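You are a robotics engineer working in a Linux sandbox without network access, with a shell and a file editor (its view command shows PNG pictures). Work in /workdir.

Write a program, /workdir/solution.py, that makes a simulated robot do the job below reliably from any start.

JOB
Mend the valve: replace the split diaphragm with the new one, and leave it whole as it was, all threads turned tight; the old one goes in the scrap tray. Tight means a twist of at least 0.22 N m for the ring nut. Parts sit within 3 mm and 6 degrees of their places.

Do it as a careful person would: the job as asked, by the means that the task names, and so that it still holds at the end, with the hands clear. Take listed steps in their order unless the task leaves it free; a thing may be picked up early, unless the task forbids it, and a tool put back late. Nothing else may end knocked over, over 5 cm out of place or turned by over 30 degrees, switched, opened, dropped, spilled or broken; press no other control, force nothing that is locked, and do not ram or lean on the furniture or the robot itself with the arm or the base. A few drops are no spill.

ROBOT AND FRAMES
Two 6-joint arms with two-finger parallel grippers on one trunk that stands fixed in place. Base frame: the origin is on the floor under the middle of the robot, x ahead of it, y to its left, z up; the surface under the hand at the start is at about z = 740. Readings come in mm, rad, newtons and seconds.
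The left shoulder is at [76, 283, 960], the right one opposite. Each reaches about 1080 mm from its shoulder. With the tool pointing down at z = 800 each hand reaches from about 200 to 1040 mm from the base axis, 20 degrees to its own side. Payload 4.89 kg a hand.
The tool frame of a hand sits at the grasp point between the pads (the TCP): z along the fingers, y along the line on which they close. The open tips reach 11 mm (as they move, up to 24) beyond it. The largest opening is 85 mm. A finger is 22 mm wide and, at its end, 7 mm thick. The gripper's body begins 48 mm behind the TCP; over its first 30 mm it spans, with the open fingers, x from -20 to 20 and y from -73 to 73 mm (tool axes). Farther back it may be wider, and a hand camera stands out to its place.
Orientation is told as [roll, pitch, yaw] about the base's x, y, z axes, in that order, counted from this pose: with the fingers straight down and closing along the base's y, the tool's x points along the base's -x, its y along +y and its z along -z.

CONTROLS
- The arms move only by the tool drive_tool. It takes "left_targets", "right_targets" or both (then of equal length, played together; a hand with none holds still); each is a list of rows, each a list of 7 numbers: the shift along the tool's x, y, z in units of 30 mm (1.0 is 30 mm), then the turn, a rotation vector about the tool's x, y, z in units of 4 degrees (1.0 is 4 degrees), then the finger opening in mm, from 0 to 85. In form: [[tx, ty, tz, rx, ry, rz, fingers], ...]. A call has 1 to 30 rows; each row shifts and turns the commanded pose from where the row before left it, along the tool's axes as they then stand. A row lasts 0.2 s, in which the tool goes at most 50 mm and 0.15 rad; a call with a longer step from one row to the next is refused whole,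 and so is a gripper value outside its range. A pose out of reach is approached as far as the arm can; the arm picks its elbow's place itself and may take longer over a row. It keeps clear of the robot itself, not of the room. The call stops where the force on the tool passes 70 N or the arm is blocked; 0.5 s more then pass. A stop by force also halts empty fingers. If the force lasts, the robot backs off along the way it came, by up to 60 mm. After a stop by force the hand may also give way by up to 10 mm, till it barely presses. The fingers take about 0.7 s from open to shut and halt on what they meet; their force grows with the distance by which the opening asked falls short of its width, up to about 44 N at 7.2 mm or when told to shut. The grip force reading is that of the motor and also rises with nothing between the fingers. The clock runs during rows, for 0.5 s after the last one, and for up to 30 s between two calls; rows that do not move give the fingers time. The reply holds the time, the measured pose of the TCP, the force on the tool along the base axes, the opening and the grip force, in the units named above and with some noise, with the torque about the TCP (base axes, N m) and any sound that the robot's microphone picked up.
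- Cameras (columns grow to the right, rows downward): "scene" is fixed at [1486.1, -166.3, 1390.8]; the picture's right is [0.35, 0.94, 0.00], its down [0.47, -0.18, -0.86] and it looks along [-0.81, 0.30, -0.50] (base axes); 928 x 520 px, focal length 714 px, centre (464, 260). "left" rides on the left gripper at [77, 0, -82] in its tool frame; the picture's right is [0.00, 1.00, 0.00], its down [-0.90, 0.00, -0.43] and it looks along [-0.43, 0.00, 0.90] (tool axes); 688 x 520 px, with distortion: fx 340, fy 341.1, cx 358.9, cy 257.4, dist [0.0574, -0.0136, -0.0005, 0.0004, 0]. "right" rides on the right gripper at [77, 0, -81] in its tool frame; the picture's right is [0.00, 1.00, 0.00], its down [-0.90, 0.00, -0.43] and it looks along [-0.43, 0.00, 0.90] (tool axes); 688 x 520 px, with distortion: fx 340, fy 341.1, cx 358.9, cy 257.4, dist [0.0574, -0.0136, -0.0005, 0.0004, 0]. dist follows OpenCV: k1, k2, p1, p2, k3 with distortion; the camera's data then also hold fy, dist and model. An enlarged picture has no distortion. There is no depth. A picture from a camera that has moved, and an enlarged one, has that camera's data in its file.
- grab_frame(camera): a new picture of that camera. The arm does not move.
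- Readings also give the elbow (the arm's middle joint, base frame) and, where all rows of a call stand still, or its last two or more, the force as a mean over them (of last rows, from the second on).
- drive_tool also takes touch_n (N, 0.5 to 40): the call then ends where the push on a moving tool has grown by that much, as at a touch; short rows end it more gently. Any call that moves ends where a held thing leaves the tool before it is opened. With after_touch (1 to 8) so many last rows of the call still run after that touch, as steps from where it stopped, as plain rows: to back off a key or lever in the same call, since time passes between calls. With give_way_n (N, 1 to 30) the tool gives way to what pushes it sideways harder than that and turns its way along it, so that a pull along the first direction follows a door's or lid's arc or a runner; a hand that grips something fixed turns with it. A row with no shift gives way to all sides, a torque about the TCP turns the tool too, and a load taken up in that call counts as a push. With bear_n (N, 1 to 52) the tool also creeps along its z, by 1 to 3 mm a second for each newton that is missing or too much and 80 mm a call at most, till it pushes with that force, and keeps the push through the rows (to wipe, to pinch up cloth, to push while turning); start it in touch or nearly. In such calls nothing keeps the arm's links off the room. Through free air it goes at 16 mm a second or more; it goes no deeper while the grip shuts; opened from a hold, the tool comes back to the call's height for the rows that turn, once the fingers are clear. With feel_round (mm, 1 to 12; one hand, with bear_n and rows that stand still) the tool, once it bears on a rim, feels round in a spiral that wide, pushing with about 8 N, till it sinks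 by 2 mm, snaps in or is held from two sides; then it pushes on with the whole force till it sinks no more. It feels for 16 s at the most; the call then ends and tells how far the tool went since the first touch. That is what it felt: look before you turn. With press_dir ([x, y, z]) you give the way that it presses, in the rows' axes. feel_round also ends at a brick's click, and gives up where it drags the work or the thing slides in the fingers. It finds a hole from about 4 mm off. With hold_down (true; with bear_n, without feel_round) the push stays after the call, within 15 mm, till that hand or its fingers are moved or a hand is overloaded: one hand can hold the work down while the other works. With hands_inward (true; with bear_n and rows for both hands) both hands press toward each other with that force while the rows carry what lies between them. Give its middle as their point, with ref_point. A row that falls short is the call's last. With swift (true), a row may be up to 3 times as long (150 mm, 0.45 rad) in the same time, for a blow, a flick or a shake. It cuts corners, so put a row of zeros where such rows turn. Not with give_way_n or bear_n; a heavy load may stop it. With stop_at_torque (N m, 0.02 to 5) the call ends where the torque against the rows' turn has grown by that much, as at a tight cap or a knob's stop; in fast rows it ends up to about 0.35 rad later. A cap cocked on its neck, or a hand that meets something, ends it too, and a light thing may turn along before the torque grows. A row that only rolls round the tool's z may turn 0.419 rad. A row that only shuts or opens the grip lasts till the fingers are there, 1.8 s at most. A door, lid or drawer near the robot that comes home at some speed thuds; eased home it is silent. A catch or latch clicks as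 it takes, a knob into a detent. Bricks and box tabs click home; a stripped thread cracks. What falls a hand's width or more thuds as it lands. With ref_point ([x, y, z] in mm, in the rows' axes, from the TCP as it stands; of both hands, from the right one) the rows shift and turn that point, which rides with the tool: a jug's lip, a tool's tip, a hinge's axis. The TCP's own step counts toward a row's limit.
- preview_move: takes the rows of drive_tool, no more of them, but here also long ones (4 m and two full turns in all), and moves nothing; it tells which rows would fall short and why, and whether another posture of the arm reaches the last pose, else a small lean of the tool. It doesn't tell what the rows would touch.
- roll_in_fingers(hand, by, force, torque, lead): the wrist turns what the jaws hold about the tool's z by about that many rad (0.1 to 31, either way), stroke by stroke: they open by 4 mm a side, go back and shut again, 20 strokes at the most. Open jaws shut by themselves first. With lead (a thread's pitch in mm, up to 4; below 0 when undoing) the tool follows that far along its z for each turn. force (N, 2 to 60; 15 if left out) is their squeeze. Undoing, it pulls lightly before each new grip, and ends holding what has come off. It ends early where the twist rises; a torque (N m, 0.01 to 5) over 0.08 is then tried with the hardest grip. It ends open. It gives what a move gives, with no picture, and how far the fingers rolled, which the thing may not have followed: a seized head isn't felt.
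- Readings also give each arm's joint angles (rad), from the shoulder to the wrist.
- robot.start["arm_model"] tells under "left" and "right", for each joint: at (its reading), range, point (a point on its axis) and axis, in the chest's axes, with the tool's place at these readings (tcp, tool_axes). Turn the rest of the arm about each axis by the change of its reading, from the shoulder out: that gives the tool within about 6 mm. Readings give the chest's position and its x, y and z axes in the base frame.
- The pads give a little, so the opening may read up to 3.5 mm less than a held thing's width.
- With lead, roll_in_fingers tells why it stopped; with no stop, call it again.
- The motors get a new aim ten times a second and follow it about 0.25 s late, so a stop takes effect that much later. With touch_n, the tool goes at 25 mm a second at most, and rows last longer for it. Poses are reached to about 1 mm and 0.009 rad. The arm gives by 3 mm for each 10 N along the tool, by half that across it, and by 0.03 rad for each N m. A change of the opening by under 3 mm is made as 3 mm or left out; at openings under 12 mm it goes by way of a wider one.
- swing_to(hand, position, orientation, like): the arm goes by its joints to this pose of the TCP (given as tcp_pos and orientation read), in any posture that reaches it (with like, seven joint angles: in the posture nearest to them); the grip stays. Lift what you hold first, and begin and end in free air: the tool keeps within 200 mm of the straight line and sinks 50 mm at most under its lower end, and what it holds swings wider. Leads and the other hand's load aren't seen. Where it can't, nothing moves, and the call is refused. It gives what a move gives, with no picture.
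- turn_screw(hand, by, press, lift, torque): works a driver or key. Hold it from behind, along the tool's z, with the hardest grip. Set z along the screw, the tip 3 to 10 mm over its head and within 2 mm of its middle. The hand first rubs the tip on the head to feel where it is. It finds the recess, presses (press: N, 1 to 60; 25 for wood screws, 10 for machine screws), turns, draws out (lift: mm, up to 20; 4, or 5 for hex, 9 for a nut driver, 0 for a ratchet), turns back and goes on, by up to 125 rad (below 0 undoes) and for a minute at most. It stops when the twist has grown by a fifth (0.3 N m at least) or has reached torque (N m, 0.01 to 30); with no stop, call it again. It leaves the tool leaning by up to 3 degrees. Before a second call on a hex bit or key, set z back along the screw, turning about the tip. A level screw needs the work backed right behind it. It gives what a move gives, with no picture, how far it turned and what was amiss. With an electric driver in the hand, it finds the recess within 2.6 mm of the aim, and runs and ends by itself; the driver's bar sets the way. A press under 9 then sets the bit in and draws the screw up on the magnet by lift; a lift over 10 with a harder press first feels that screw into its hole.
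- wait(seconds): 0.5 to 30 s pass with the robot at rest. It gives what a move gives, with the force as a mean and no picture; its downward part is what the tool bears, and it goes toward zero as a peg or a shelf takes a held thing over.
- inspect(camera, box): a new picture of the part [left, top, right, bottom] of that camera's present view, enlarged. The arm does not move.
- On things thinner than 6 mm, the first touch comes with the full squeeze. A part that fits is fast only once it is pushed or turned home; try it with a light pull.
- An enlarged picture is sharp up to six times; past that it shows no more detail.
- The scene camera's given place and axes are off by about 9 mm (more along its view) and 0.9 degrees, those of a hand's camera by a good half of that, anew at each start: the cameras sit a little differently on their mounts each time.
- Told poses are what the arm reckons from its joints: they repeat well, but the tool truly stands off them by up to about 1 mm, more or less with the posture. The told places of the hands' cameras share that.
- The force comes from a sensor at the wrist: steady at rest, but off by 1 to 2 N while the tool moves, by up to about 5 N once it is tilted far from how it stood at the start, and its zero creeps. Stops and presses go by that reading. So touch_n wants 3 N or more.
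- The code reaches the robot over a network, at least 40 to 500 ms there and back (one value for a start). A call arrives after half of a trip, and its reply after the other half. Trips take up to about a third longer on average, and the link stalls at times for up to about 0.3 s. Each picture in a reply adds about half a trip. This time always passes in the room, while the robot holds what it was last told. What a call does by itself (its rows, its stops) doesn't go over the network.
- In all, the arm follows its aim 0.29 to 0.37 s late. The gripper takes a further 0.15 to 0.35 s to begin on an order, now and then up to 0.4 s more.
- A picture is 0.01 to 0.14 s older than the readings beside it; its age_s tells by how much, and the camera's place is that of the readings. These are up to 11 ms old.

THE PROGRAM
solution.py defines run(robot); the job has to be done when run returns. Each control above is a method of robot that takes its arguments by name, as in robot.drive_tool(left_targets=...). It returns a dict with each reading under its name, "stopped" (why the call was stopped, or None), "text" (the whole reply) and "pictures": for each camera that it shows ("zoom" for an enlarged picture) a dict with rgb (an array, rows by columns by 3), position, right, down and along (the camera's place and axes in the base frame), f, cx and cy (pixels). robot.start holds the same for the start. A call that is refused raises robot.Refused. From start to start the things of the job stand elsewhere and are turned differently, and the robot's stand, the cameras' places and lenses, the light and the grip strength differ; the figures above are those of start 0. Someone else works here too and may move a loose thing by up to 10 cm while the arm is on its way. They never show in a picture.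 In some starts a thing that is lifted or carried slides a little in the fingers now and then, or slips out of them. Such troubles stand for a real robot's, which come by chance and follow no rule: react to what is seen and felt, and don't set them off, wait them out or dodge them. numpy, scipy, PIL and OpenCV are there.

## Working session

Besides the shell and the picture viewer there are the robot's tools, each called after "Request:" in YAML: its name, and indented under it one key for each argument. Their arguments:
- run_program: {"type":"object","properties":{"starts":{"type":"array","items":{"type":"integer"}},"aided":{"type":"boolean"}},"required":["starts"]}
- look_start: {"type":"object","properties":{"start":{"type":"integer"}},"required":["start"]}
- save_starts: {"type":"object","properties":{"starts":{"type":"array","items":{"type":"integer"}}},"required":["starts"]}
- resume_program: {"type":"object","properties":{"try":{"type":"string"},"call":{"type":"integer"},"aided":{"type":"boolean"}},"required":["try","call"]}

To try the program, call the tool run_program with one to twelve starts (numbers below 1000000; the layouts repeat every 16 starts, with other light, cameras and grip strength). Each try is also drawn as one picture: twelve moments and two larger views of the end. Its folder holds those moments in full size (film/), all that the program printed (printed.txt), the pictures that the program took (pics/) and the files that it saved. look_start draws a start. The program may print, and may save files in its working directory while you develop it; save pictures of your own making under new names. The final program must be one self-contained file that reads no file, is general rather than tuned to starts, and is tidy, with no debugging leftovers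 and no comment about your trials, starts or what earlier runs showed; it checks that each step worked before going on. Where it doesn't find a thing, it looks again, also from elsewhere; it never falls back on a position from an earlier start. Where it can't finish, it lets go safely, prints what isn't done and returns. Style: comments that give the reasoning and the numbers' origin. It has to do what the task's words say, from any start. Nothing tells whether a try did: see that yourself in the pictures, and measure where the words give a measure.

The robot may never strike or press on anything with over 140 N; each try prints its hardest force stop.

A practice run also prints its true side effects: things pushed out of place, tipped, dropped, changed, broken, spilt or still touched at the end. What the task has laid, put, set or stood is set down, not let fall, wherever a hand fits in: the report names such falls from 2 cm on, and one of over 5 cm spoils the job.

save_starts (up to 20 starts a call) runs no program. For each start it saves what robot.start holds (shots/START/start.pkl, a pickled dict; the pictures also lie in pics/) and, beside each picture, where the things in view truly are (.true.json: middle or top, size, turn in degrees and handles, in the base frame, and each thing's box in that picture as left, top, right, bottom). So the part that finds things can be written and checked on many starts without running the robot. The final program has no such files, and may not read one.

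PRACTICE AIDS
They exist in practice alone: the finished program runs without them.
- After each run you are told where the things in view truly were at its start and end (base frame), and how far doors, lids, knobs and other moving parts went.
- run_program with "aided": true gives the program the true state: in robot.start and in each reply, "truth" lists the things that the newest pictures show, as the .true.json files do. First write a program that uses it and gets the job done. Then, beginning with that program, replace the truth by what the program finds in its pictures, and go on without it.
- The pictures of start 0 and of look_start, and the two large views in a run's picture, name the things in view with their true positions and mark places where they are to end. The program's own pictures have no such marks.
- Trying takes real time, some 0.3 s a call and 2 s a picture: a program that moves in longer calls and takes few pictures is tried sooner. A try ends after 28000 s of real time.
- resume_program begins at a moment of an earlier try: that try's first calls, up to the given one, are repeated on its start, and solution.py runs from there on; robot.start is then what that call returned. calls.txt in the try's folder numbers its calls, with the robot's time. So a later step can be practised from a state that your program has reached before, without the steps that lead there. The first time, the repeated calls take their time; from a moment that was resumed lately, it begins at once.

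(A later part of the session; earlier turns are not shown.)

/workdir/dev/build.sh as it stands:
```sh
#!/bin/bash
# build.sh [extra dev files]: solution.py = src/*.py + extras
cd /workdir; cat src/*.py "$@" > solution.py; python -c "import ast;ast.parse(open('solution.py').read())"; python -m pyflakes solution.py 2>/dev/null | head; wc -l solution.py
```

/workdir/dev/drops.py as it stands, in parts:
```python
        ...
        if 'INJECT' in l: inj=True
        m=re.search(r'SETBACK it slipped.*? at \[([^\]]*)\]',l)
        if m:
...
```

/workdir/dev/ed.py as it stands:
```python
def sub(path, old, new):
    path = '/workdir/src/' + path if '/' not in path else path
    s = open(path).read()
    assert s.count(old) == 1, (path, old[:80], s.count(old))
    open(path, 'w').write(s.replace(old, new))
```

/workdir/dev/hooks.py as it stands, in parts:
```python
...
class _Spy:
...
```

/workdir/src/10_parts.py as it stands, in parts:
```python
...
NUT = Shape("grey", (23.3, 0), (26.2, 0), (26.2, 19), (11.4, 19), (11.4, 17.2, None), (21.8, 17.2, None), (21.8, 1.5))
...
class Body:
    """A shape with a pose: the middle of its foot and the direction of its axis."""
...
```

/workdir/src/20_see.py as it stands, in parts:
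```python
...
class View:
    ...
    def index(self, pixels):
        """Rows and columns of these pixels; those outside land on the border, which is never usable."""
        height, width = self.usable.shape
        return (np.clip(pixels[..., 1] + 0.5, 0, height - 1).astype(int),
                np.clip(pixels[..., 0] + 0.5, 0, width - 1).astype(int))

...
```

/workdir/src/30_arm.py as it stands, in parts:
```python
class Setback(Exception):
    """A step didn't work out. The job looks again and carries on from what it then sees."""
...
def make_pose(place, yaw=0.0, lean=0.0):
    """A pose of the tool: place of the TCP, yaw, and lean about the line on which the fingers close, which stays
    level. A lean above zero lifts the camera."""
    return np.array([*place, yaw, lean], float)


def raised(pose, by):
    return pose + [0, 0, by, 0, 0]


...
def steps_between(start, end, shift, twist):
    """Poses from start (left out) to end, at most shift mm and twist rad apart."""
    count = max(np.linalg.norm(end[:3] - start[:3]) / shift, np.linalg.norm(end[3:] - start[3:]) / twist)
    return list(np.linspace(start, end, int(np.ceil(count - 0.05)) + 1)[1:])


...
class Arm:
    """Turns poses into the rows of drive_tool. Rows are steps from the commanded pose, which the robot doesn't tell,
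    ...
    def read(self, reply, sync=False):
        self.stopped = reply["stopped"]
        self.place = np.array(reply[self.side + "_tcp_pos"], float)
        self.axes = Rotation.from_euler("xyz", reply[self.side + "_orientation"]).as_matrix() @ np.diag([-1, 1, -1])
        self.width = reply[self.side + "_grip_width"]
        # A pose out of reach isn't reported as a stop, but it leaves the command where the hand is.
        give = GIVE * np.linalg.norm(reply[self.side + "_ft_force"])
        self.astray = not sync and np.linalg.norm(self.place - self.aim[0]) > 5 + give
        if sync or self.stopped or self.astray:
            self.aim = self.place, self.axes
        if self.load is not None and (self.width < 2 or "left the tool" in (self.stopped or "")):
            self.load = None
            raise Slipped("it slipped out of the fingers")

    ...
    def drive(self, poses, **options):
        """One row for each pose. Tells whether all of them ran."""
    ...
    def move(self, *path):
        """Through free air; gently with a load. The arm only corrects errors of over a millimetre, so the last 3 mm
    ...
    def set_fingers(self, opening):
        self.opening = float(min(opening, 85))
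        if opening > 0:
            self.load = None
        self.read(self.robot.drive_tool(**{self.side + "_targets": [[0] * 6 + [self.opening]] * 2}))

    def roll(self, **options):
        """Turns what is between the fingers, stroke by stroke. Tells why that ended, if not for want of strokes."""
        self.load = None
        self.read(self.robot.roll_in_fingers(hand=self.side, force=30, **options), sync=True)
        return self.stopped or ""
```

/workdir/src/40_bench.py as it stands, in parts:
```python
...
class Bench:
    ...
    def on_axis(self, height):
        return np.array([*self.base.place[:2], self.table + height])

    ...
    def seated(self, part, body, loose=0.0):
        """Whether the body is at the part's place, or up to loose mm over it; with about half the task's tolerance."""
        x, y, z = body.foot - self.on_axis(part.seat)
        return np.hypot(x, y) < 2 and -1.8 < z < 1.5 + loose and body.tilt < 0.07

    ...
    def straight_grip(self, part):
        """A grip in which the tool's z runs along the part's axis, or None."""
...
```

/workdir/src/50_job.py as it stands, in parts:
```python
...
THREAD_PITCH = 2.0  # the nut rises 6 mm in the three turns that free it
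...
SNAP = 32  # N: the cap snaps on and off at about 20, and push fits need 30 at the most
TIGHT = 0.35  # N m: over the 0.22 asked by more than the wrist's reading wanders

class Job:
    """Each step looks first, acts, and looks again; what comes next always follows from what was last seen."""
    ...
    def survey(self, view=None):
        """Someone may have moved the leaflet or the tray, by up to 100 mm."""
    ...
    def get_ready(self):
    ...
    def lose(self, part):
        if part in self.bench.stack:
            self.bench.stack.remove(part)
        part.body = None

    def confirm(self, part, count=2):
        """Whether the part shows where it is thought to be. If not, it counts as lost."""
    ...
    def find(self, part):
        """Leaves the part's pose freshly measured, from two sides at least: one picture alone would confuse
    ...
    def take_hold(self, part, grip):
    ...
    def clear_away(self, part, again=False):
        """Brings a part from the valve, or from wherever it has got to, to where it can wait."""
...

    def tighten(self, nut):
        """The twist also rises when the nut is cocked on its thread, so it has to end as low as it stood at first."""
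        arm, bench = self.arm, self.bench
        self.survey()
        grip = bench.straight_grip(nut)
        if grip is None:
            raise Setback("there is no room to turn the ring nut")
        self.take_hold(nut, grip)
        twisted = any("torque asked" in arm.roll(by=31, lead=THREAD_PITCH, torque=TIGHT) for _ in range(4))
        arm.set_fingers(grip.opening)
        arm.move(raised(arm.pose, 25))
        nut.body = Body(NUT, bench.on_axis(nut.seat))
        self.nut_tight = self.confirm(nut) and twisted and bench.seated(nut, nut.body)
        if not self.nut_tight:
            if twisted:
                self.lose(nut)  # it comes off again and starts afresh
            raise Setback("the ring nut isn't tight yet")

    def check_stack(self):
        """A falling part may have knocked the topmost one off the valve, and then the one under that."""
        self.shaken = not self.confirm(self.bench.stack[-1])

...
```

Request:
run_program:
  starts: [55,61,3]
  aided: true

```text
start 55: the program ran to its end; ended at 523 s after 343 calls; force stops 0; side effects: none; picture: runs/028_start55/film.png
truly, at the start (base frame, mm): new diaphragm middle [735.0, 103.0, 754.0], turned 10.0 degrees; solenoid coil middle [850.0, 130.0, 823.0], turned 0.0 degrees; ring nut middle [850.0, 130.0, 795.0], turned 0.0 degrees; retaining cap middle [850.0, 130.0, 848.0], turned 0.0 degrees; scrap tray top [605.0, -26.0, 744.0], turned 9.0 degrees; scrap tray middle [605.0, -26.0, 751.0], turned 9.0 degrees; leaflet middle [845.0, 348.0, 873.0], turned 12.0 degrees
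truly, at the end (base frame, mm): new diaphragm middle [735.0, 103.0, 754.0], turned 10.0 degrees; guide tube middle [850.0, 130.0, 821.0], turned 0.0 degrees; solenoid coil middle [761.0, -49.0, 758.0], turned 0.0 degrees; ring nut middle [850.0, 130.0, 795.0], turned 15.0 degrees; retaining cap middle [800.0, 11.0, 747.0], turned 0.0 degrees; scrap tray top [605.0, -26.0, 744.0], turned 9.0 degrees; leaflet middle [845.0, 348.0, 873.0], turned 12.0 degrees; scrap tray middle [605.0, -26.0, 751.0], turned 9.0 degrees
zero 0.02
gripped [ 0.   0.1 -0.1  0.1] 0.0
undo 0.2 stopped in row 3 (left hand): the torque grew by the amount asked; the commanded pose is now the measured one 0.09 1.0
undo 0.1 stopped in row 3 (left hand): the torque grew by the amount asked; the commanded pose is now the measured one 0.21 1.0
loose [ 0.02  0.03  0.03 -0.02] 25.0
fwd 0.05 stopped in row 30 (left hand): the torque grew by the amount 0.0 [ 0.05  0.03  0.03 -0.06] 5.0
fwd 0.1 stopped in row 9 (left hand): the torque grew by the amount  -0.19 [-0.01  0.07  0.04 -0.06] 0.0
fwd 0.15 stopped in row 30 (left hand): the torque grew by the amount -0.01 [-0.1   0.    0.1  -0.01] 4.0
fwd 0.22 stopped in row 8 (left hand): the torque grew by the amount  -0.19 [-0.02 -0.14 -0.09 -0.1 ] 1.0
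fwd 0.3 stopped in row 12 (left hand): the torque grew by the amount -0.04 [ 0.02 -0.16  0.16 -0.08] -2.0
fwd 0.4 stopped in row 16 (left hand): the torque grew by the amount -0.19 [-0.01  0.13  0.05 -0.21] -5.0
step 0.04 [ 0.03  0.03  0.   -0.04] 23.0 21.0
step -0.04 [-0.05 -0.05  0.01  0.01] 20.0 18.2
step 0.01 [0.01 0.03 0.02 0.01] 18.0 15.9
step 0.03 [0.01 0.01 0.04 0.02] 15.0 13.3
step 0.03 [0.02 0.02 0.01 0.02] 13.0 10.8
step -0.01 [-0.06 -0.06 -0.06 -0.06] 11.0 8.4
step 0.03 [ 0.02 -0.06 -0.02  0.02] 8.0 5.9
step 0.04 [-0.07  0.04 -0.08  0.04] 6.0 3.4
step 0.03 [ 0.   -0.05  0.07 -0.1 ] 4.0 1.0
step -0.05 [-0.09 -0.08 -0.15 -0.08] 1.0 -1.4
step 0.11 [ 0.19  0.02 -0.03  0.07] -1.0 -3.8
step 0.16 [ 0.1  -0.09 -0.14 -0.16] -3.0 -6.4
step 0.23 [-0.12 -0.14 -0.11 -0.04] -4.0 -9.0
step 0.38 [ 0.03 -0.13 -0.09 -0.06] -5.0 -10.8
step 0.06 [-0.15 -0.19  0.13 -0.2 ] -5.0 -14.0
step 0.43 [-0.09  0.07 -0.09 -0.23] -6.0 -15.9
step 0.56 [ 0.02  0.26 -0.02  0.25] -7.0 -18.5
step 0.37 [ 0.52  0.16 -0.07 -0.09] -9.0 -20.8
step 0.27 [0.41 0.4  0.45 0.15] -10.0 -23.4
step 0.67 [0.42 0.35 0.42 0.14] -11.0 -25.3
back -0.03 [ 0.04 -0.05 -0.02] -11.0 -24.4
back -0.64 [-0.35  0.01 -0.4 ] -10.0 -22.7
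back -0.49 [-0.52  0.02  0.07] -9.0 -20.4
back -0.47 [-0.37  0.02 -0.31] -6.0 -17.3
back -0.21 [ 0.02 -0.03  0.11] -4.0 -14.7
back -0.06 [ 0.07 -0.06 -0.13] -1.0 -11.8
back -0.08 [ 0.   -0.06 -0.13] 2.0 -9.4
back -0.09 [ 0.03  0.01 -0.07] 4.0 -6.7
back -0.04 [-0.06 -0.02  0.03] 7.0 -4.2
back -0.06 [-0.06  0.02  0.01] 10.0 -1.7
back 0.02 [-0.05 -0.07 -0.03] 12.0 0.8
back -0.07 [-0.06  0.02  0.  ] 15.0 3.2

start 61: the program ran to its end; ended at 558 s after 344 calls; force stops 0; side effects: none; picture: runs/028_start61/film.png
truly, at the start (base frame, mm): new diaphragm middle [935.0, 167.0, 754.0], turned 136.0 degrees; solenoid coil middle [900.0, 230.0, 823.0], turned 0.0 degrees; ring nut middle [900.0, 230.0, 795.0], turned 0.0 degrees; retaining cap middle [900.0, 230.0, 848.0], turned 0.0 degrees; scrap tray top [818.0, 64.0, 744.0], turned 157.0 degrees; scrap tray middle [818.0, 64.0, 751.0], turned 157.0 degrees; leaflet middle [760.0, 403.0, 873.0], turned 5.0 degrees
truly, at the end (base frame, mm): new diaphragm middle [935.0, 167.0, 754.0], turned 136.0 degrees; guide tube middle [900.0, 230.0, 821.0], turned 0.0 degrees; solenoid coil middle [721.0, 150.0, 758.0], turned 1.0 degrees; ring nut middle [900.0, 230.0, 795.0], turned 13.0 degrees; retaining cap middle [780.0, 191.0, 747.0], turned 0.0 degrees; scrap tray top [818.0, 64.0, 744.0], turned 157.0 degrees; scrap tray middle [818.0, 64.0, 751.0], turned 157.0 degrees; leaflet middle [760.0, 403.0, 873.0], turned 5.0 degrees
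zero -0.0025
gripped [ 0.1 -0.1 -0.1  0.2] 0.0
undo 0.2 None -0.11 3.0
undo 0.1 None -0.06 6.0
loose [ 0.02  0.02  0.01 -0.03] 30.0
fwd 0.05 stopped in row 7 (left hand): the torque grew by the amount  -0.02 [-0.02 -0.03 -0.03 -0.04] 27.0
fwd 0.1 stopped in row 30 (left hand): the torque grew by the amount -0.12 [0.13 0.13 0.11 0.1 ] 3.0
fwd 0.15 stopped in row 3 (left hand): the torque grew by the amount  -0.12 [ 0.01  0.08 -0.05  0.12] 3.0
fwd 0.22 stopped in row 11 (left hand): the torque grew by the amount 0.01 [-0.06 -0.17 -0.21 -0.07] -2.0
fwd 0.3 stopped in row 15 (left hand): the torque grew by the amount -0.09 [ 0.14 -0.05 -0.04 -0.03] -4.0
fwd 0.4 stopped in row 21 (left hand): the torque grew by the amount 0.02 [-0.28  0.22 -0.08  0.09] -5.0
step 0.04 [ 0.03  0.03 -0.04  0.05] 23.0 18.6
step -0.03 [ 0.04  0.02 -0.03 -0.01] 21.0 16.2
step -0.03 [ 0.02  0.03 -0.04 -0.02] 18.0 13.6
step -0.04 [ 0.03  0.03  0.03 -0.03] 17.0 11.2
step -0.01 [ 0.03  0.06 -0.03 -0.03] 15.0 8.7
step -0.02 [ 0.01  0.03 -0.04 -0.01] 13.0 6.1
step 0.03 [-0.04  0.04 -0.02  0.  ] 11.0 3.5
step -0.04 [ 0.03  0.01 -0.01 -0.01] 9.0 1.2
step 0.04 [-0.02 -0.07 -0.01 -0.03] 8.0 -1.1
step 0.04 [-0.06  0.07 -0.04 -0.05] 7.0 -3.7
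step -0.05 [-0.01  0.12 -0.08  0.12] 5.0 -6.2
step 0.17 [ 0.04 -0.13  0.08  0.04] 2.0 -8.6
step 0.05 [-0.13  0.05  0.18  0.15] 0.0 -11.3
step 0.13 [-0.04 -0.17  0.06 -0.19] -2.0 -13.7
step 0.39 [ 0.35  0.01 -0.2   0.32] -4.0 -16.1
step 0.49 [-0.08 -0.21  0.24 -0.04] -7.0 -18.5
step 0.27 [ 0.25 -0.1  -0.11 -0.21] -9.0 -20.7
step 0.16 [ 0.55  0.47 -0.09  0.48] -11.0 -23.0
step 0.39 [0.33 0.09 0.62 0.31] -12.0 -25.3
step 0.98 [0.86 0.63 0.15 0.36] -14.0 -27.8
back -0.32 [-0.56 -0.27  0.33] -14.0 -27.5
back -0.51 [-0.3   0.19 -0.36] -13.0 -25.2
back -0.33 [-0.62 -0.5   0.18] -11.0 -22.6
back -0.57 [ 0.19 -0.2   0.31] -8.0 -19.8
back -0.15 [-0.4  -0.08 -0.05] -6.0 -16.9
back -0.04 [0.02 0.09 0.29] -3.0 -14.1
back -0.21 [ 0.12  0.06 -0.17] 0.0 -11.7
back -0.11 [ 0.18 -0.08  0.11] 2.0 -8.9
back -0.08 [ 0.04 -0.09  0.1 ] 5.0 -6.5
back -0.03 [ 0.06  0.04 -0.05] 8.0 -3.9
back 0.04 [-0.03  0.02 -0.03] 10.0 -1.5
back -0.01 [ 0.04 -0.01  0.05] 13.0 1.1

start 3: the program ran to its end; ended at 551 s after 348 calls; force stops 0; side effects: none; picture: runs/028_start3/film.png
truly, at the start (base frame, mm): new diaphragm middle [643.0, 191.0, 754.0], turned 145.0 degrees; solenoid coil middle [850.0, 180.0, 823.0], turned 0.0 degrees; ring nut middle [850.0, 180.0, 795.0], turned 0.0 degrees; retaining cap middle [850.0, 180.0, 848.0], turned 0.0 degrees; scrap tray top [550.0, 74.0, 744.0], turned -35.0 degrees; leaflet middle [728.0, 418.0, 873.0], turned -2.0 degrees; scrap tray middle [550.0, 74.0, 751.0], turned -35.0 degrees
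truly, at the end (base frame, mm): new diaphragm middle [643.0, 191.0, 754.0], turned 145.0 degrees; guide tube middle [850.0, 180.0, 821.0], turned 0.0 degrees; solenoid coil middle [740.0, 60.0, 758.0], turned 0.0 degrees; ring nut middle [850.0, 180.0, 795.0], turned 5.0 degrees; retaining cap middle [811.0, 59.0, 747.0], turned -1.0 degrees; scrap tray top [550.0, 74.0, 744.0], turned -35.0 degrees; leaflet middle [728.0, 418.0, 873.0], turned -2.0 degrees; scrap tray middle [550.0, 74.0, 751.0], turned -35.0 degrees
zero -0.0175
gripped [ 0.1  0.1  0.  -0.1] 0.0
undo 0.2 None -0.13 3.0
undo 0.1 stopped in row 3 (left hand): the torque grew by the amount asked; the commanded pose is now the measured one 0.02 3.0
loose [-0.    0.03  0.05 -0.  ] 27.0
fwd 0.05 stopped in row 4 (left hand): the torque grew by the amount  -0.03 [ 0.08 -0.06  0.01  0.07] 5.0
fwd 0.1 stopped in row 8 (left hand): the torque grew by the amount  -0.08 [ 0.14  0.14  0.17 -0.02] 2.0
fwd 0.15 stopped in row 4 (left hand): the torque grew by the amount  0.01 [-0.03 -0.03 -0.02  0.11] 3.0
fwd 0.22 stopped in row 7 (left hand): the torque grew by the amount  -0.06 [ 0.01  0.12  0.08 -0.02] 0.0
fwd 0.3 stopped in row 15 (left hand): the torque grew by the amount -0.02 [-0.22  0.11 -0.17 -0.09] -4.0
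fwd 0.4 stopped in row 30 (left hand): the torque grew by the amount 0.12 [-0.15 -0.12  0.02 -0.01] -6.0
step -0.02 [0.01 0.03 0.03 0.05] 22.0 11.4
step 0.04 [-0.01  0.05 -0.02 -0.01] 20.0 8.9
step -0.02 [-0.    0.05 -0.01  0.05] 17.0 6.3
step 0.03 [-0.03  0.01 -0.03 -0.02] 15.0 4.1
step -0.0 [ 0.01 -0.01  0.05  0.02] 13.0 1.5
step 0.05 [-0.03  0.04 -0.02  0.02] 10.0 -1.1
step 0.04 [-0.02  0.05  0.06 -0.  ] 8.0 -3.4
step 0.08 [ 0.05 -0.05 -0.06  0.03] 6.0 -6.0
step -0.04 [ 0.07  0.08  0.12 -0.01] 3.0 -8.4
step -0.02 [ 0.19  0.04 -0.09  0.11] 1.0 -10.8
step 0.18 [-0.    0.24  0.02 -0.14] -2.0 -13.4
step 0.11 [-0.05  0.12  0.04 -0.06] -4.0 -15.6
step 0.25 [0.21 0.14 0.25 0.32] -6.0 -17.8
step 0.41 [0.39 0.27 0.34 0.24] -8.0 -20.3
step 0.7 [0.41 0.17 0.39 0.09] -9.0 -22.5
step 0.65 [0.48 0.24 0.26 0.34] -10.0 -24.9
step 0.31 [0.32 0.1  0.12 0.16] -10.0 -28.0
step 0.51 [ 0.2   0.16  0.19 -0.  ] -10.0 -30.2
step 0.43 [0.28 0.18 0.24 0.14] -10.0 -32.9
step 0.45 [ 0.25  0.27  0.05 -0.  ] -10.0 -35.2
back -0.49 [-0.23 -0.16 -0.27] -10.0 -34.6
back -0.41 [-0.2  -0.06 -0.01] -10.0 -32.0
back -0.38 [-0.18  0.04  0.11] -10.0 -29.5
back -0.29 [-0.14 -0.06  0.15] -10.0 -26.8
back -0.23 [ 0.03 -0.02  0.2 ] -10.0 -24.1
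back -0.41 [-0.23 -0.24 -0.22] -9.0 -21.9
back -0.54 [-0.39 -0.26 -0.23] -8.0 -19.7
back -0.44 [ 0.01 -0.25  0.13] -6.0 -16.9
back -0.28 [-0.16  0.15 -0.03] -3.0 -14.2
back -0.1 [-0.1  -0.03  0.16] 0.0 -11.4
back -0.01 [ 0.07  0.15 -0.02] 2.0 -8.7
back 0.05 [ 0.04 -0.    0.06] 5.0 -6.3
```

```bash
cd /workdir && python - <<'E'
exec(open('/workdir/dev/ed.py').read())
sub('30_arm.py','''        self.width = reply[self.side + "_grip_width"]
''','''        self.width, self.twist = reply[self.side + "_grip_width"], reply[self.side + "_wrist_torque"][2]
''')
open('src/30_arm.py','a').write('''
    def turn_on(self, twist, zero):
        """Turns what it grips clockwise in steps of 2.5 degrees till it bears this twist, and tells whether it does.
        On a tight thread single readings scatter by half their value, so it takes the mean of the last four."""
        readings = []
        for _ in range(16):
            self.drive(steps_between(self.pose, self.pose - [0, 0, 0, np.radians(2.5), 0], 1, np.radians(0.5)))
            readings.append(self.twist - zero)
            if len(readings) >= 4 and np.mean(readings[-4:]) >= twist:
                return True
        return False
''')
s=open('src/50_job.py').read()
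a=s.index('    def tighten(self, nut):'); b=s.index('    def check_stack')
s=s[:a]+'''    def grip_nut(self):
        grip = self.bench.straight_grip(self.bench.nut)
        if grip is None:
            raise Setback("there is no room to turn the ring nut")
        self.take_hold(self.bench.nut, grip)
        return grip

    def leave_nut(self, grip):
        self.arm.set_fingers(grip.opening)
        self.arm.move(raised(self.arm.pose, 25))

    def tighten(self, nut):
        """The twist also rises when the nut is cocked on its thread, so it has to end as low as it stood at first.
        The quick strokes may end on a mere peak of the twist, so slow steps finish the work and measure it."""
        arm, bench = self.arm, self.bench
        self.survey()
        grip = self.grip_nut()
        twisted = any("torque asked" in arm.roll(by=31, lead=THREAD_PITCH, torque=1.5 * TIGHT) for _ in range(3))
        self.leave_nut(grip)
        nut.body = Body(NUT, bench.on_axis(nut.seat))
        if not (self.confirm(nut) and bench.seated(nut, nut.body)):
            if twisted:
                self.lose(nut)  # it comes off again and starts afresh
            raise Setback("the ring nut hasn't run down its thread")
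        zero = arm.twist
        grip = self.grip_nut()
        self.nut_tight = arm.turn_on(TIGHT, zero)
        self.leave_nut(grip)
        if not self.nut_tight:
            raise Setback("the ring nut isn't tight yet")

'''+s[b:]
s=s.replace('TIGHT = 0.35  # N m: over the 0.22 asked by more than the wrist\'s reading wanders','TIGHT = 0.3  # N m: the 0.22 asked, and the scatter of a mean of the wrist\'s readings; the fingers slip from 0.45 on')
open('src/50_job.py','w').write(s)
E
cat > dev/x_torque.py <<'E'


def run(robot):
    robot = _Spy(robot)
    try:
        idle = Arm(robot, "right"); idle.move(make_pose((450, -450, max(idle.place[2], 1050))))
        j = Job(robot); _J[:] = [j]; b = j.bench; arm = j.arm
        j.get_ready(); j.find(b.new); j.clear_away(b.cap); j.clear_away(b.coil)
        def yaw():
            robot.inspect(camera='left', box=[250, 150, 450, 350]); return _T['ring nut']['yaw']
        on = Arm.turn_on
        def turn_on(self, twist, zero):
            y = yaw(); n = _N[0]; seen = []; rd = self.read
            self.read = lambda *a, **k: (rd(*a, **k), seen.append(round(self.twist - zero, 2)))
            r = on(self, twist, zero); del self.read
            print('   before', y, 'steps', seen, r); return r
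        Arm.turn_on = turn_on
        for k in range(4):
            grip = j.grip_nut(); arm.roll(by=-1.2 - 0.3 * k, lead=-THREAD_PITCH); j.leave_nut(grip)
            j.tighten(b.nut); print('final', yaw())
    except Exception: print(_tb.format_exc()[-1500:])
E
dev/build.sh dev/hooks.py dev/x_torque.py
```

```text
1796 solution.py
```

Request:
run_program:
  starts: [55,61,1,3,7,11,12,14]
  aided: true

```text
start 55: the program ran to its end; ended at 644 s after 256 calls; force stops 0; side effects: none; picture: runs/029_start55/film.png
truly, at the start (base frame, mm): new diaphragm middle [735.0, 103.0, 754.0], turned 10.0 degrees; solenoid coil middle [850.0, 130.0, 823.0], turned 0.0 degrees; ring nut middle [850.0, 130.0, 795.0], turned 0.0 degrees; retaining cap middle [850.0, 130.0, 848.0], turned 0.0 degrees; scrap tray top [605.0, -26.0, 744.0], turned 9.0 degrees; scrap tray middle [605.0, -26.0, 751.0], turned 9.0 degrees; leaflet middle [845.0, 348.0, 873.0], turned 12.0 degrees
truly, at the end (base frame, mm): new diaphragm middle [735.0, 103.0, 754.0], turned 10.0 degrees; guide tube middle [850.0, 130.0, 821.0], turned 0.0 degrees; solenoid coil middle [760.0, -50.0, 758.0], turned 0.0 degrees; ring nut middle [850.0, 130.0, 795.0], turned -8.0 degrees; retaining cap middle [800.0, 10.0, 747.0], turned -1.0 degrees; scrap tray top [605.0, -26.0, 744.0], turned 9.0 degrees; leaflet middle [845.0, 348.0, 873.0], turned 12.0 degrees; scrap tray middle [605.0, -26.0, 751.0], turned 9.0 degrees
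   before -13.0 steps [0.55, 0.76, 0.71, 0.67] True
final -14.0
   before -11.0 steps [0.51, 0.74, 0.59, 0.68] True
final -13.0
   before -11.0 steps [0.7, 0.66, 0.74, 0.66] True
final -13.0
   before -3.0 steps [0.19, 0.35, 0.51, 0.51] True
final -8.0

start 61: the program ran to its end; ended at 194 s after 75 calls; force stops 0; side effects: none; picture: runs/029_start61/film.png
truly, at the start (base frame, mm): new diaphragm middle [935.0, 167.0, 754.0], turned 136.0 degrees; solenoid coil middle [900.0, 230.0, 823.0], turned 0.0 degrees; ring nut middle [900.0, 230.0, 795.0], turned 0.0 degrees; retaining cap middle [900.0, 230.0, 848.0], turned 0.0 degrees; scrap tray top [818.0, 64.0, 744.0], turned 157.0 degrees; scrap tray middle [818.0, 64.0, 751.0], turned 157.0 degrees; leaflet middle [760.0, 403.0, 873.0], turned 5.0 degrees
truly, at the end (base frame, mm): new diaphragm middle [935.0, 167.0, 754.0], turned 136.0 degrees; guide tube middle [900.0, 230.0, 821.0], turned 0.0 degrees; solenoid coil middle [900.0, 229.0, 823.0], turned 0.0 degrees; ring nut middle [900.0, 230.0, 795.0], turned 0.0 degrees; retaining cap middle [780.0, 189.0, 747.0], turned 0.0 degrees; scrap tray top [818.0, 64.0, 744.0], turned 157.0 degrees; leaflet middle [760.0, 403.0, 873.0], turned 5.0 degrees; scrap tray middle [818.0, 64.0, 751.0], turned 157.0 degrees
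Traceback (most recent call last):
  File "solution.py", line 1783, in run
    j.get_ready(); j.find(b.new); j.clear_away(b.cap); j.clear_away(b.coil)
                                                       ~~~~~~~~~~~~^^^^^^^^
  File "solution.py", line 1481, in clear_away
    self.put_away(grip.last_lean)
    ~~~~~~~~~~~~~^^^^^^^^^^^^^^^^
  File "solution.py", line 1449, in put_away
    self.carry(raised(pose, 65))
    ~~~~~~~~~~^^^^^^^^^^^^^^^^^^
  File "solution.py", line 1408, in carry
    arm.move(self.bench.route(arm.pose, goal, round(arm.width), arm.load)[0])
    ~~~~~~~~^^^^^^^^^^^^^^^^^^^^^^^^^^^^^^^^^^^^^^^^^^^^^^^^^^^^^^^^^^^^^^^^^
  File "solution.py", line 707, in move
    if not self.drive(poses[1:] + [raised(goal, 1.5), goal]):
           ~~~~~~~~~~^^^^^^^^^^^^^^^^^^^^^^^^^^^^^^^^^^^^^^^
  File "solution.py", line 694, in drive
    self.read(self.robot.drive_tool(**{self.side + "_targets": rows}, **options))
    ~~~~~~~~~^^^^^^^^^^^^^^^^^^^^^^^^^^^^^^^^^^^^^^^^^^^^^^^^^^^^^^^^^^^^^^^^^^^^
  File "solution.py", line 673, in read
    raise Slipped("it slipped out of the fingers")
<run_path>.Slipped: it slipped out of the fingers

start 1: the program ran to its end; ended at 824 s after 314 calls; force stops 0; side effects: none; picture: runs/029_start1/film.png
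truly, at the start (base frame, mm): new diaphragm middle [774.0, 30.0, 754.0], turned 36.0 degrees; solenoid coil middle [900.0, 130.0, 823.0], turned 0.0 degrees; ring nut middle [900.0, 130.0, 795.0], turned 0.0 degrees; retaining cap middle [900.0, 130.0, 848.0], turned 0.0 degrees; scrap tray top [671.0, 138.0, 744.0], turned -31.0 degrees; leaflet middle [778.0, 407.0, 873.0], turned 3.0 degrees; scrap tray middle [671.0, 138.0, 751.0], turned -31.0 degrees
truly, at the end (base frame, mm): new diaphragm middle [760.0, 125.0, 754.0], turned 29.0 degrees; guide tube middle [900.0, 130.0, 821.0], turned 0.0 degrees; solenoid coil middle [770.0, -41.0, 758.0], turned 0.0 degrees; ring nut middle [900.0, 130.0, 795.0], turned -12.0 degrees; retaining cap middle [810.0, 19.0, 747.0], turned 0.0 degrees; scrap tray top [671.0, 138.0, 744.0], turned -31.0 degrees; scrap tray middle [671.0, 138.0, 751.0], turned -31.0 degrees; leaflet middle [778.0, 407.0, 873.0], turned 3.0 degrees
   before -11.0 steps [0.37, 0.69, 0.73, 0.75] True
final -15.0
   before -10.0 steps [0.38, 0.52, 0.85, 0.76] True
final -14.0
   before -5.0 steps [0.41, 0.64, 0.68, 0.51] True
final -10.0
   before -8.0 steps [0.69, 0.74, 0.79, 0.68] True
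final -12.0

start 3: the program ran to its end; ended at 635 s after 248 calls; force stops 0; side effects: none; picture: runs/029_start3/film.png
truly, at the start (base frame, mm): new diaphragm middle [643.0, 191.0, 754.0], turned 145.0 degrees; solenoid coil middle [850.0, 180.0, 823.0], turned 0.0 degrees; ring nut middle [850.0, 180.0, 795.0], turned 0.0 degrees; retaining cap middle [850.0, 180.0, 848.0], turned 0.0 degrees; scrap tray top [550.0, 74.0, 744.0], turned -35.0 degrees; leaflet middle [728.0, 418.0, 873.0], turned -2.0 degrees; scrap tray middle [550.0, 74.0, 751.0], turned -35.0 degrees
truly, at the end (base frame, mm): new diaphragm middle [643.0, 191.0, 754.0], turned 145.0 degrees; guide tube middle [850.0, 180.0, 821.0], turned 0.0 degrees; solenoid coil middle [740.0, 59.0, 758.0], turned 0.0 degrees; ring nut middle [850.0, 180.0, 795.0], turned -12.0 degrees; retaining cap middle [810.0, 59.0, 747.0], turned 0.0 degrees; scrap tray top [550.0, 74.0, 744.0], turned -35.0 degrees; leaflet middle [728.0, 418.0, 873.0], turned -2.0 degrees; scrap tray middle [550.0, 74.0, 751.0], turned -35.0 degrees
   before -5.0 steps [0.45, 0.47, 0.35, 0.38] True
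final -7.0
   before -10.0 steps [0.52, 0.68, 0.58, 0.55] True
final -11.0
   before -8.0 steps [0.63, 0.59, 0.51, 0.47] True
final -10.0
   before -10.0 steps [0.69, 0.67, 0.55, 0.51] True
final -12.0

start 7: the program ran to its end; ended at 685 s after 250 calls; force stops 0; side effects: none; picture: runs/029_start7/film.png
truly, at the start (base frame, mm): new diaphragm middle [736.0, 102.0, 754.0], turned 10.0 degrees; solenoid coil middle [850.0, 130.0, 823.0], turned 0.0 degrees; ring nut middle [850.0, 130.0, 795.0], turned 0.0 degrees; retaining cap middle [850.0, 130.0, 848.0], turned 0.0 degrees; scrap tray top [605.0, -26.0, 744.0], turned 9.0 degrees; scrap tray middle [605.0, -26.0, 751.0], turned 9.0 degrees
truly, at the end (base frame, mm): new diaphragm middle [736.0, 102.0, 754.0], turned 10.0 degrees; guide tube middle [850.0, 130.0, 821.0], turned 0.0 degrees; solenoid coil middle [761.0, -50.0, 758.0], turned 0.0 degrees; ring nut middle [850.0, 130.0, 795.0], turned -10.0 degrees; retaining cap middle [799.0, 10.0, 747.0], turned 0.0 degrees; scrap tray top [605.0, -26.0, 744.0], turned 9.0 degrees; leaflet middle [846.0, 347.0, 873.0], turned 12.0 degrees; scrap tray middle [605.0, -26.0, 751.0], turned 9.0 degrees
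   before -10.0 steps [0.8, 0.64, 0.54, 0.47] True
final -12.0
   before -10.0 steps [0.71, 0.69, 0.53, 0.55] True
final -12.0
   before -7.0 steps [0.63, 0.54, 0.51, 0.44] True
final -9.0
   before -9.0 steps [0.59, 0.59, 0.5, 0.48] True
final -10.0

start 11: the program ran to its end; ended at 179 s after 76 calls; force stops 0; side effects: none; picture: runs/029_start11/film.png
truly, at the start (base frame, mm): new diaphragm middle [800.0, -6.0, 754.0], turned -92.0 degrees; solenoid coil middle [900.0, 130.0, 823.0], turned 0.0 degrees; ring nut middle [900.0, 130.0, 795.0], turned 0.0 degrees; retaining cap middle [900.0, 130.0, 848.0], turned 0.0 degrees; scrap tray top [608.0, 153.0, 744.0], turned -27.0 degrees; scrap tray middle [608.0, 153.0, 751.0], turned -27.0 degrees; leaflet middle [794.0, 409.0, 873.0], turned 4.0 degrees
truly, at the end (base frame, mm): new diaphragm middle [800.0, -6.0, 754.0], turned -92.0 degrees; guide tube middle [900.0, 130.0, 821.0], turned 0.0 degrees; solenoid coil middle [724.0, -55.0, 758.0], turned -7.0 degrees; ring nut middle [900.0, 130.0, 795.0], turned 0.0 degrees; retaining cap middle [779.0, 60.0, 747.0], turned 1.0 degrees; scrap tray top [608.0, 153.0, 744.0], turned -27.0 degrees; scrap tray middle [608.0, 153.0, 751.0], turned -27.0 degrees; leaflet middle [794.0, 409.0, 873.0], turned 4.0 degrees
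Traceback (most recent call last):
  File "solution.py", line 1783, in run
    j.get_ready(); j.find(b.new); j.clear_away(b.cap); j.clear_away(b.coil)
                                                       ~~~~~~~~~~~~^^^^^^^^
  File "solution.py", line 1481, in clear_away
    self.put_away(grip.last_lean)
    ~~~~~~~~~~~~~^^^^^^^^^^^^^^^^
  File "solution.py", line 1449, in put_away
    self.carry(raised(pose, 65))
    ~~~~~~~~~~^^^^^^^^^^^^^^^^^^
  File "solution.py", line 1411, in carry
    self.go(goal)
    ~~~~~~~^^^^^^
  File "solution.py", line 1140, in go
    self.arm.move(*self.bench.route(self.arm.pose, goal, round(self.arm.opening or self.arm.width), self.arm.load))
    ~~~~~~~~~~~~~^^^^^^^^^^^^^^^^^^^^^^^^^^^^^^^^^^^^^^^^^^^^^^^^^^^^^^^^^^^^^^^^^^^^^^^^^^^^^^^^^^^^^^^^^^^^^^^^^^
  File "solution.py", line 707, in move
    if not self.drive(poses[1:] + [raised(goal, 1.5), goal]):
           ~~~~~~~~~~^^^^^^^^^^^^^^^^^^^^^^^^^^^^^^^^^^^^^^^
  File "solution.py", line 694, in drive
    self.read(self.robot.drive_tool(**{self.side + "_targets": rows}, **options))
    ~~~~~~~~~^^^^^^^^^^^^^^^^^^^^^^^^^^^^^^^^^^^^^^^^^^^^^^^^^^^^^^^^^^^^^^^^^^^^
  File "solution.py", line 673, in read
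    raise Slipped("it slipped out of the fingers")
<run_path>.Slipped: it slipped out of the fingers

start 12: the program ran to its end; ended at 611 s after 248 calls; force stops 0; side effects: none; picture: runs/029_start12/film.png
truly, at the start (base frame, mm): new diaphragm middle [636.0, 52.0, 754.0], turned 122.0 degrees; solenoid coil middle [850.0, 130.0, 823.0], turned 0.0 degrees; ring nut middle [850.0, 130.0, 795.0], turned 0.0 degrees; retaining cap middle [850.0, 130.0, 848.0], turned 0.0 degrees; scrap tray top [748.0, -14.0, 744.0], turned 31.0 degrees; leaflet middle [860.0, 320.0, 873.0], turned 1.0 degrees; scrap tray middle [748.0, -14.0, 751.0], turned 31.0 degrees
truly, at the end (base frame, mm): new diaphragm middle [636.0, 52.0, 754.0], turned 122.0 degrees; guide tube middle [850.0, 130.0, 821.0], turned 0.0 degrees; solenoid coil middle [650.0, -90.0, 758.0], turned -6.0 degrees; ring nut middle [850.0, 130.0, 795.0], turned -12.0 degrees; retaining cap middle [720.0, 90.0, 747.0], turned 0.0 degrees; scrap tray top [748.0, -14.0, 744.0], turned 31.0 degrees; leaflet middle [860.0, 320.0, 873.0], turned 1.0 degrees; scrap tray middle [748.0, -14.0, 751.0], turned 31.0 degrees
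   before -10.0 steps [0.8, 0.71, 0.52, 0.52] True
final -12.0
   before -11.0 steps [0.79, 0.62, 0.59, 0.51] True
final -12.0
   before -7.0 steps [0.51, 0.53, 0.52, 0.44] True
final -9.0
   before -10.0 steps [0.63, 0.51, 0.51, 0.54] True
final -12.0

start 14: the program ran to its end; ended at 696 s after 249 calls; force stops 0; side effects: none; picture: runs/029_start14/film.png
truly, at the start (base frame, mm): new diaphragm middle [805.0, 49.0, 754.0], turned 159.0 degrees; solenoid coil middle [900.0, 130.0, 823.0], turned 0.0 degrees; ring nut middle [900.0, 130.0, 795.0], turned 0.0 degrees; retaining cap middle [900.0, 130.0, 848.0], turned 0.0 degrees; scrap tray top [663.0, 60.0, 744.0], turned 114.0 degrees; scrap tray middle [663.0, 60.0, 751.0], turned 114.0 degrees
truly, at the end (base frame, mm): new diaphragm middle [805.0, 49.0, 754.0], turned 159.0 degrees; guide tube middle [900.0, 130.0, 821.0], turned 0.0 degrees; solenoid coil middle [750.0, -79.0, 758.0], turned -1.0 degrees; ring nut middle [900.0, 130.0, 795.0], turned -13.0 degrees; retaining cap middle [789.0, -21.0, 747.0], turned 0.0 degrees; scrap tray top [663.0, 60.0, 744.0], turned 114.0 degrees; leaflet middle [908.0, 353.0, 873.0], turned -10.0 degrees; scrap tray middle [663.0, 60.0, 751.0], turned 114.0 degrees
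   before -8.0 steps [0.44, 0.69, 0.6, 0.78] True
final -13.0
   before -17.0 steps [0.38, 0.35, 1.08, 1.21] True
final -18.0
   before -9.0 steps [0.63, 0.23, 0.98, 0.8] True
final -15.0
   before -8.0 steps [0.71, 0.68, 0.84, 0.48] True
final -13.0
```

```bash
cd /workdir && python - <<'E'
exec(open('/workdir/dev/ed.py').read())
sub('30_arm.py','''            if len(readings) >= 4 and np.mean(readings[-4:]) >= twist:
''','''            if sum(readings[-4:]) / 4 >= twist:
''')
sub('50_job.py','torque=1.5 * TIGHT','torque=TIGHT')
import glob,re
for f in sorted(glob.glob('runs/0[12]*_start*/log.txt')):
    L=open(f).read().split('\n'); step=''; inj=False; hold=''
    for l in L:
        if l.startswith('#'): step=l; inj=False
        if 'INJECT' in l: inj=True
        if ' hold ' in l: hold=l.strip()
        if 'SETBACK it slipped' in l and not inj: print(f[5:-8],step.split(' ',3)[3],'|',hold[:60],'|',l.strip()[:75])
E
ls -d runs/0[12]*_start*/log.txt | wc -l; grep -c gauged runs/0[12]*_start*/log.txt | grep -v ":0"
```

```text
014_start11 fit plunger | hold [790.5  60.7 752.5] t0 truth [790.0, 60.0, 754.0] t0 ya | #227 SETBACK it slipped out of the fingers at [790.2  60.4 845.6] stopped i
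014_start11 fit cap | hold [900.8 221.6 745.7] t0 truth [901.0, 221.0, 747.0] t0 y | #865 SETBACK it slipped out of the fingers at [900.8 221.  869.5] stopped i
015_start0 fit guide tube | #285 hold yaw=0 lean=0->0 off=[ 0.4 -0.1  0.4] w=20.7 | #287 SETBACK it slipped out of the fingers at [669.8 133.1 867.1] stopped i
015_start0 fit guide tube | #322 hold yaw=80 lean=0->1 off=[0.3 0.2 0.1] w=20.4 | #325 SETBACK it slipped out of the fingers at [635.9 148.2 834.4] stopped i
018_start18 clear_away guide tube | #221 hold yaw=0 lean=0->0 off=[-0.2  0.6  0.5] w=20.6 | #224 SETBACK it slipped out of the fingers at [638.6 -59.5 901.7] stopped i
018_start18 fit guide tube | #621 hold yaw=0 lean=0->0 off=[ 0.2 -0.3 -0.2] w=20.6 | #623 SETBACK it slipped out of the fingers at [589.3 -83.1 856.3] stopped i
022_start1 clear_away cap | #108 hold yaw=0 lean=0->0 off=[-0.4  0.8 -0.4] w=28.1 | #111 SETBACK it slipped out of the fingers at [770.1  68.7 902.4] stopped i
022_start1 clear_away plunger | #364 hold yaw=0 lean=0->0 off=[0.2 0.1 0.2] w=14.0 | #367 SETBACK it slipped out of the fingers at [800.6  -0.6 833.8] stopped i
022_start1 clear_away split diaphragm | #497 hold yaw=0 lean=0->0 off=[ 0.6 -0.  -0.6] w=11.5 | #500 SETBACK it slipped out of the fingers at [766.  133.  859.6] stopped i
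023_start8 fit plunger | #705 hold yaw=1 lean=0->1 off=[ 0.1  0.1 -0.2] w=13.6 | #707 SETBACK it slipped out of the fingers at [577.7 118.2 839.6] stopped i
024_start31 clear_away cap | #158 hold yaw=83 lean=11->0 off=[ 0.1 -0.2 -1.1] w=27.6 | #163 SETBACK it slipped out of the fingers at [810.3  59.8 792. ] stopped i
024_start31 fit coil | #740 hold yaw=0 lean=0->0 off=[0.4 0.  0.2] w=37.2 | #742 SETBACK it slipped out of the fingers at [809.8  61.5 872.4] stopped i
024_start31 fit coil | #781 hold yaw=-109 lean=-30->52 off=[0.2 0.2 0.9] w=36.4 | #784 SETBACK it slipped out of the fingers at [749.5  80.3 837.1] stopped i
024_start45 clear_away coil | #88 hold yaw=0 lean=0->0 off=[-0.2 -0.5  0.2] w=37.2 | #90 SETBACK it slipped out of the fingers at [899.9 228.5 913.7] stopped in
025_start52 clear_away plunger | #143 hold yaw=0 lean=0->0 off=[0.  0.2 0.7] w=14.0 | #146 SETBACK it slipped out of the fingers at [629.7   7.7 835.3] stopped i
72
runs/015_start7/log.txt:1
runs/023_start2/log.txt:1
runs/024_start16/log.txt:1
```

```bash
cd /workdir && cat > dev/lint.py <<'E'
import ast,re,sys,builtins
from collections import Counter
src=open('/workdir/solution.py').read(); t=ast.parse(src)
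for i,l in enumerate(src.split('\n'),1):
    if len(l)>120: print('long',i,len(l),l.strip()[:70])
    if l!=l.rstrip(): print('space',i)
loads=Counter(); defs={}
for n in ast.walk(t):
    if isinstance(n,ast.Name):
        if isinstance(n.ctx,ast.Load): loads[n.id]+=1
        else: defs.setdefault(n.id,n.lineno)
    elif isinstance(n,ast.Attribute):
        if isinstance(n.ctx,ast.Load): loads[n.attr]+=1
        else: defs.setdefault(n.attr,n.lineno)
    elif isinstance(n,(ast.FunctionDef,ast.ClassDef)): defs.setdefault(n.name,n.lineno)
    elif isinstance(n,ast.alias): defs.setdefault(n.asname or n.name,0)
print('unused:',[(k,v) for k,v in defs.items() if not loads[k] and k not in('_','__init__','run')])
glob={n.name for n in t.body if isinstance(n,(ast.FunctionDef,ast.ClassDef))}|{x.id for n in t.body if isinstance(n,ast.Assign) for x in ast.walk(n) if isinstance(x,ast.Name)}|{a.asname or a.name for n in ast.walk(t) if isinstance(n,(ast.Import,ast.ImportFrom)) for a in n.names}
def check(f):
    st={x.id for x in ast.walk(f) if isinstance(x,ast.Name) and not isinstance(x.ctx,ast.Load)}|{x.arg for x in ast.walk(f) if isinstance(x,ast.arg)}|{x.name for x in ast.walk(f) if isinstance(x,(ast.FunctionDef,ast.ExceptHandler)) and x is not f and x.name}
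    ld={x.id for x in ast.walk(f) if isinstance(x,ast.Name) and isinstance(x.ctx,ast.Load)}
    for k in st-ld-{'_','self','cls'}: print('unused local',f.name,k)
    for k in ld-st-glob-set(dir(builtins)): print('UNDEFINED',f.name,k)
    for k in (st&glob): print('shadows',f.name,k)
    if f.end_lineno-f.lineno>42: print('big',f.name,f.end_lineno-f.lineno)
for n in t.body:
    if isinstance(n,ast.FunctionDef): check(n)
    if isinstance(n,ast.ClassDef):
        if not ast.get_docstring(n): print('no doc',n.name)
        for m in n.body:
            if isinstance(m,ast.FunctionDef): check(m)
E
dev/build.sh; python dev/lint.py
```

```text
1669 solution.py
long 40 122 outside, inside = (cv2.distanceTransform(mask, cv2.DIST_L2, cv2.DIST_M
long 67 121 TUBE = Shape("brass", (9.1, 0), (14.7, 0), (16.2, 1.4), (16.2, 5.5), (
long 72 123 (18.8, 55, "black"), (13.8, 55, "red"), (13.8, 67.7, "red"), (12.6, 69
long 181 123 return [Box((-x, side * y0, z0), (x, side * y1, z1), origin, axes) for
long 226 122 self.rgb, self.usable = (cv2.undistort(i, matrix, np.array(picture["di
long 518 124 rough = sorted((self.best(view, lead, radius, self.yaws, 3 * slack) fo
long 557 121 [Box((-70, -42, 0), (70, 42, 3)), Box((-32, -23, 0), (32, 23, 42)), Bo
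long 637 121 if not 250 < span < self.upper + self.fore - 6 or max(abs(roll), abs(p
long 864 122 if thing not in self.clutter and thing.distance(np.array([*centre[:2],
long 1231 122 for offset, yaw in (((-45, -20, 95), 0), ((0, 0, 45), -90), ((0, 0, 45
long 1287 122 matches = [best_beside(guess, views, others) if lies else best_along(g
long 1305 122 for index, vantage in enumerate([part.lead, *sorted(sweep, key=lambda 
long 1503 122 home = next((pose for pose in homes if bench.clear([pose], hand_points
unused: []
shadows surface grid
no doc Slipped
big get_ready 45
```

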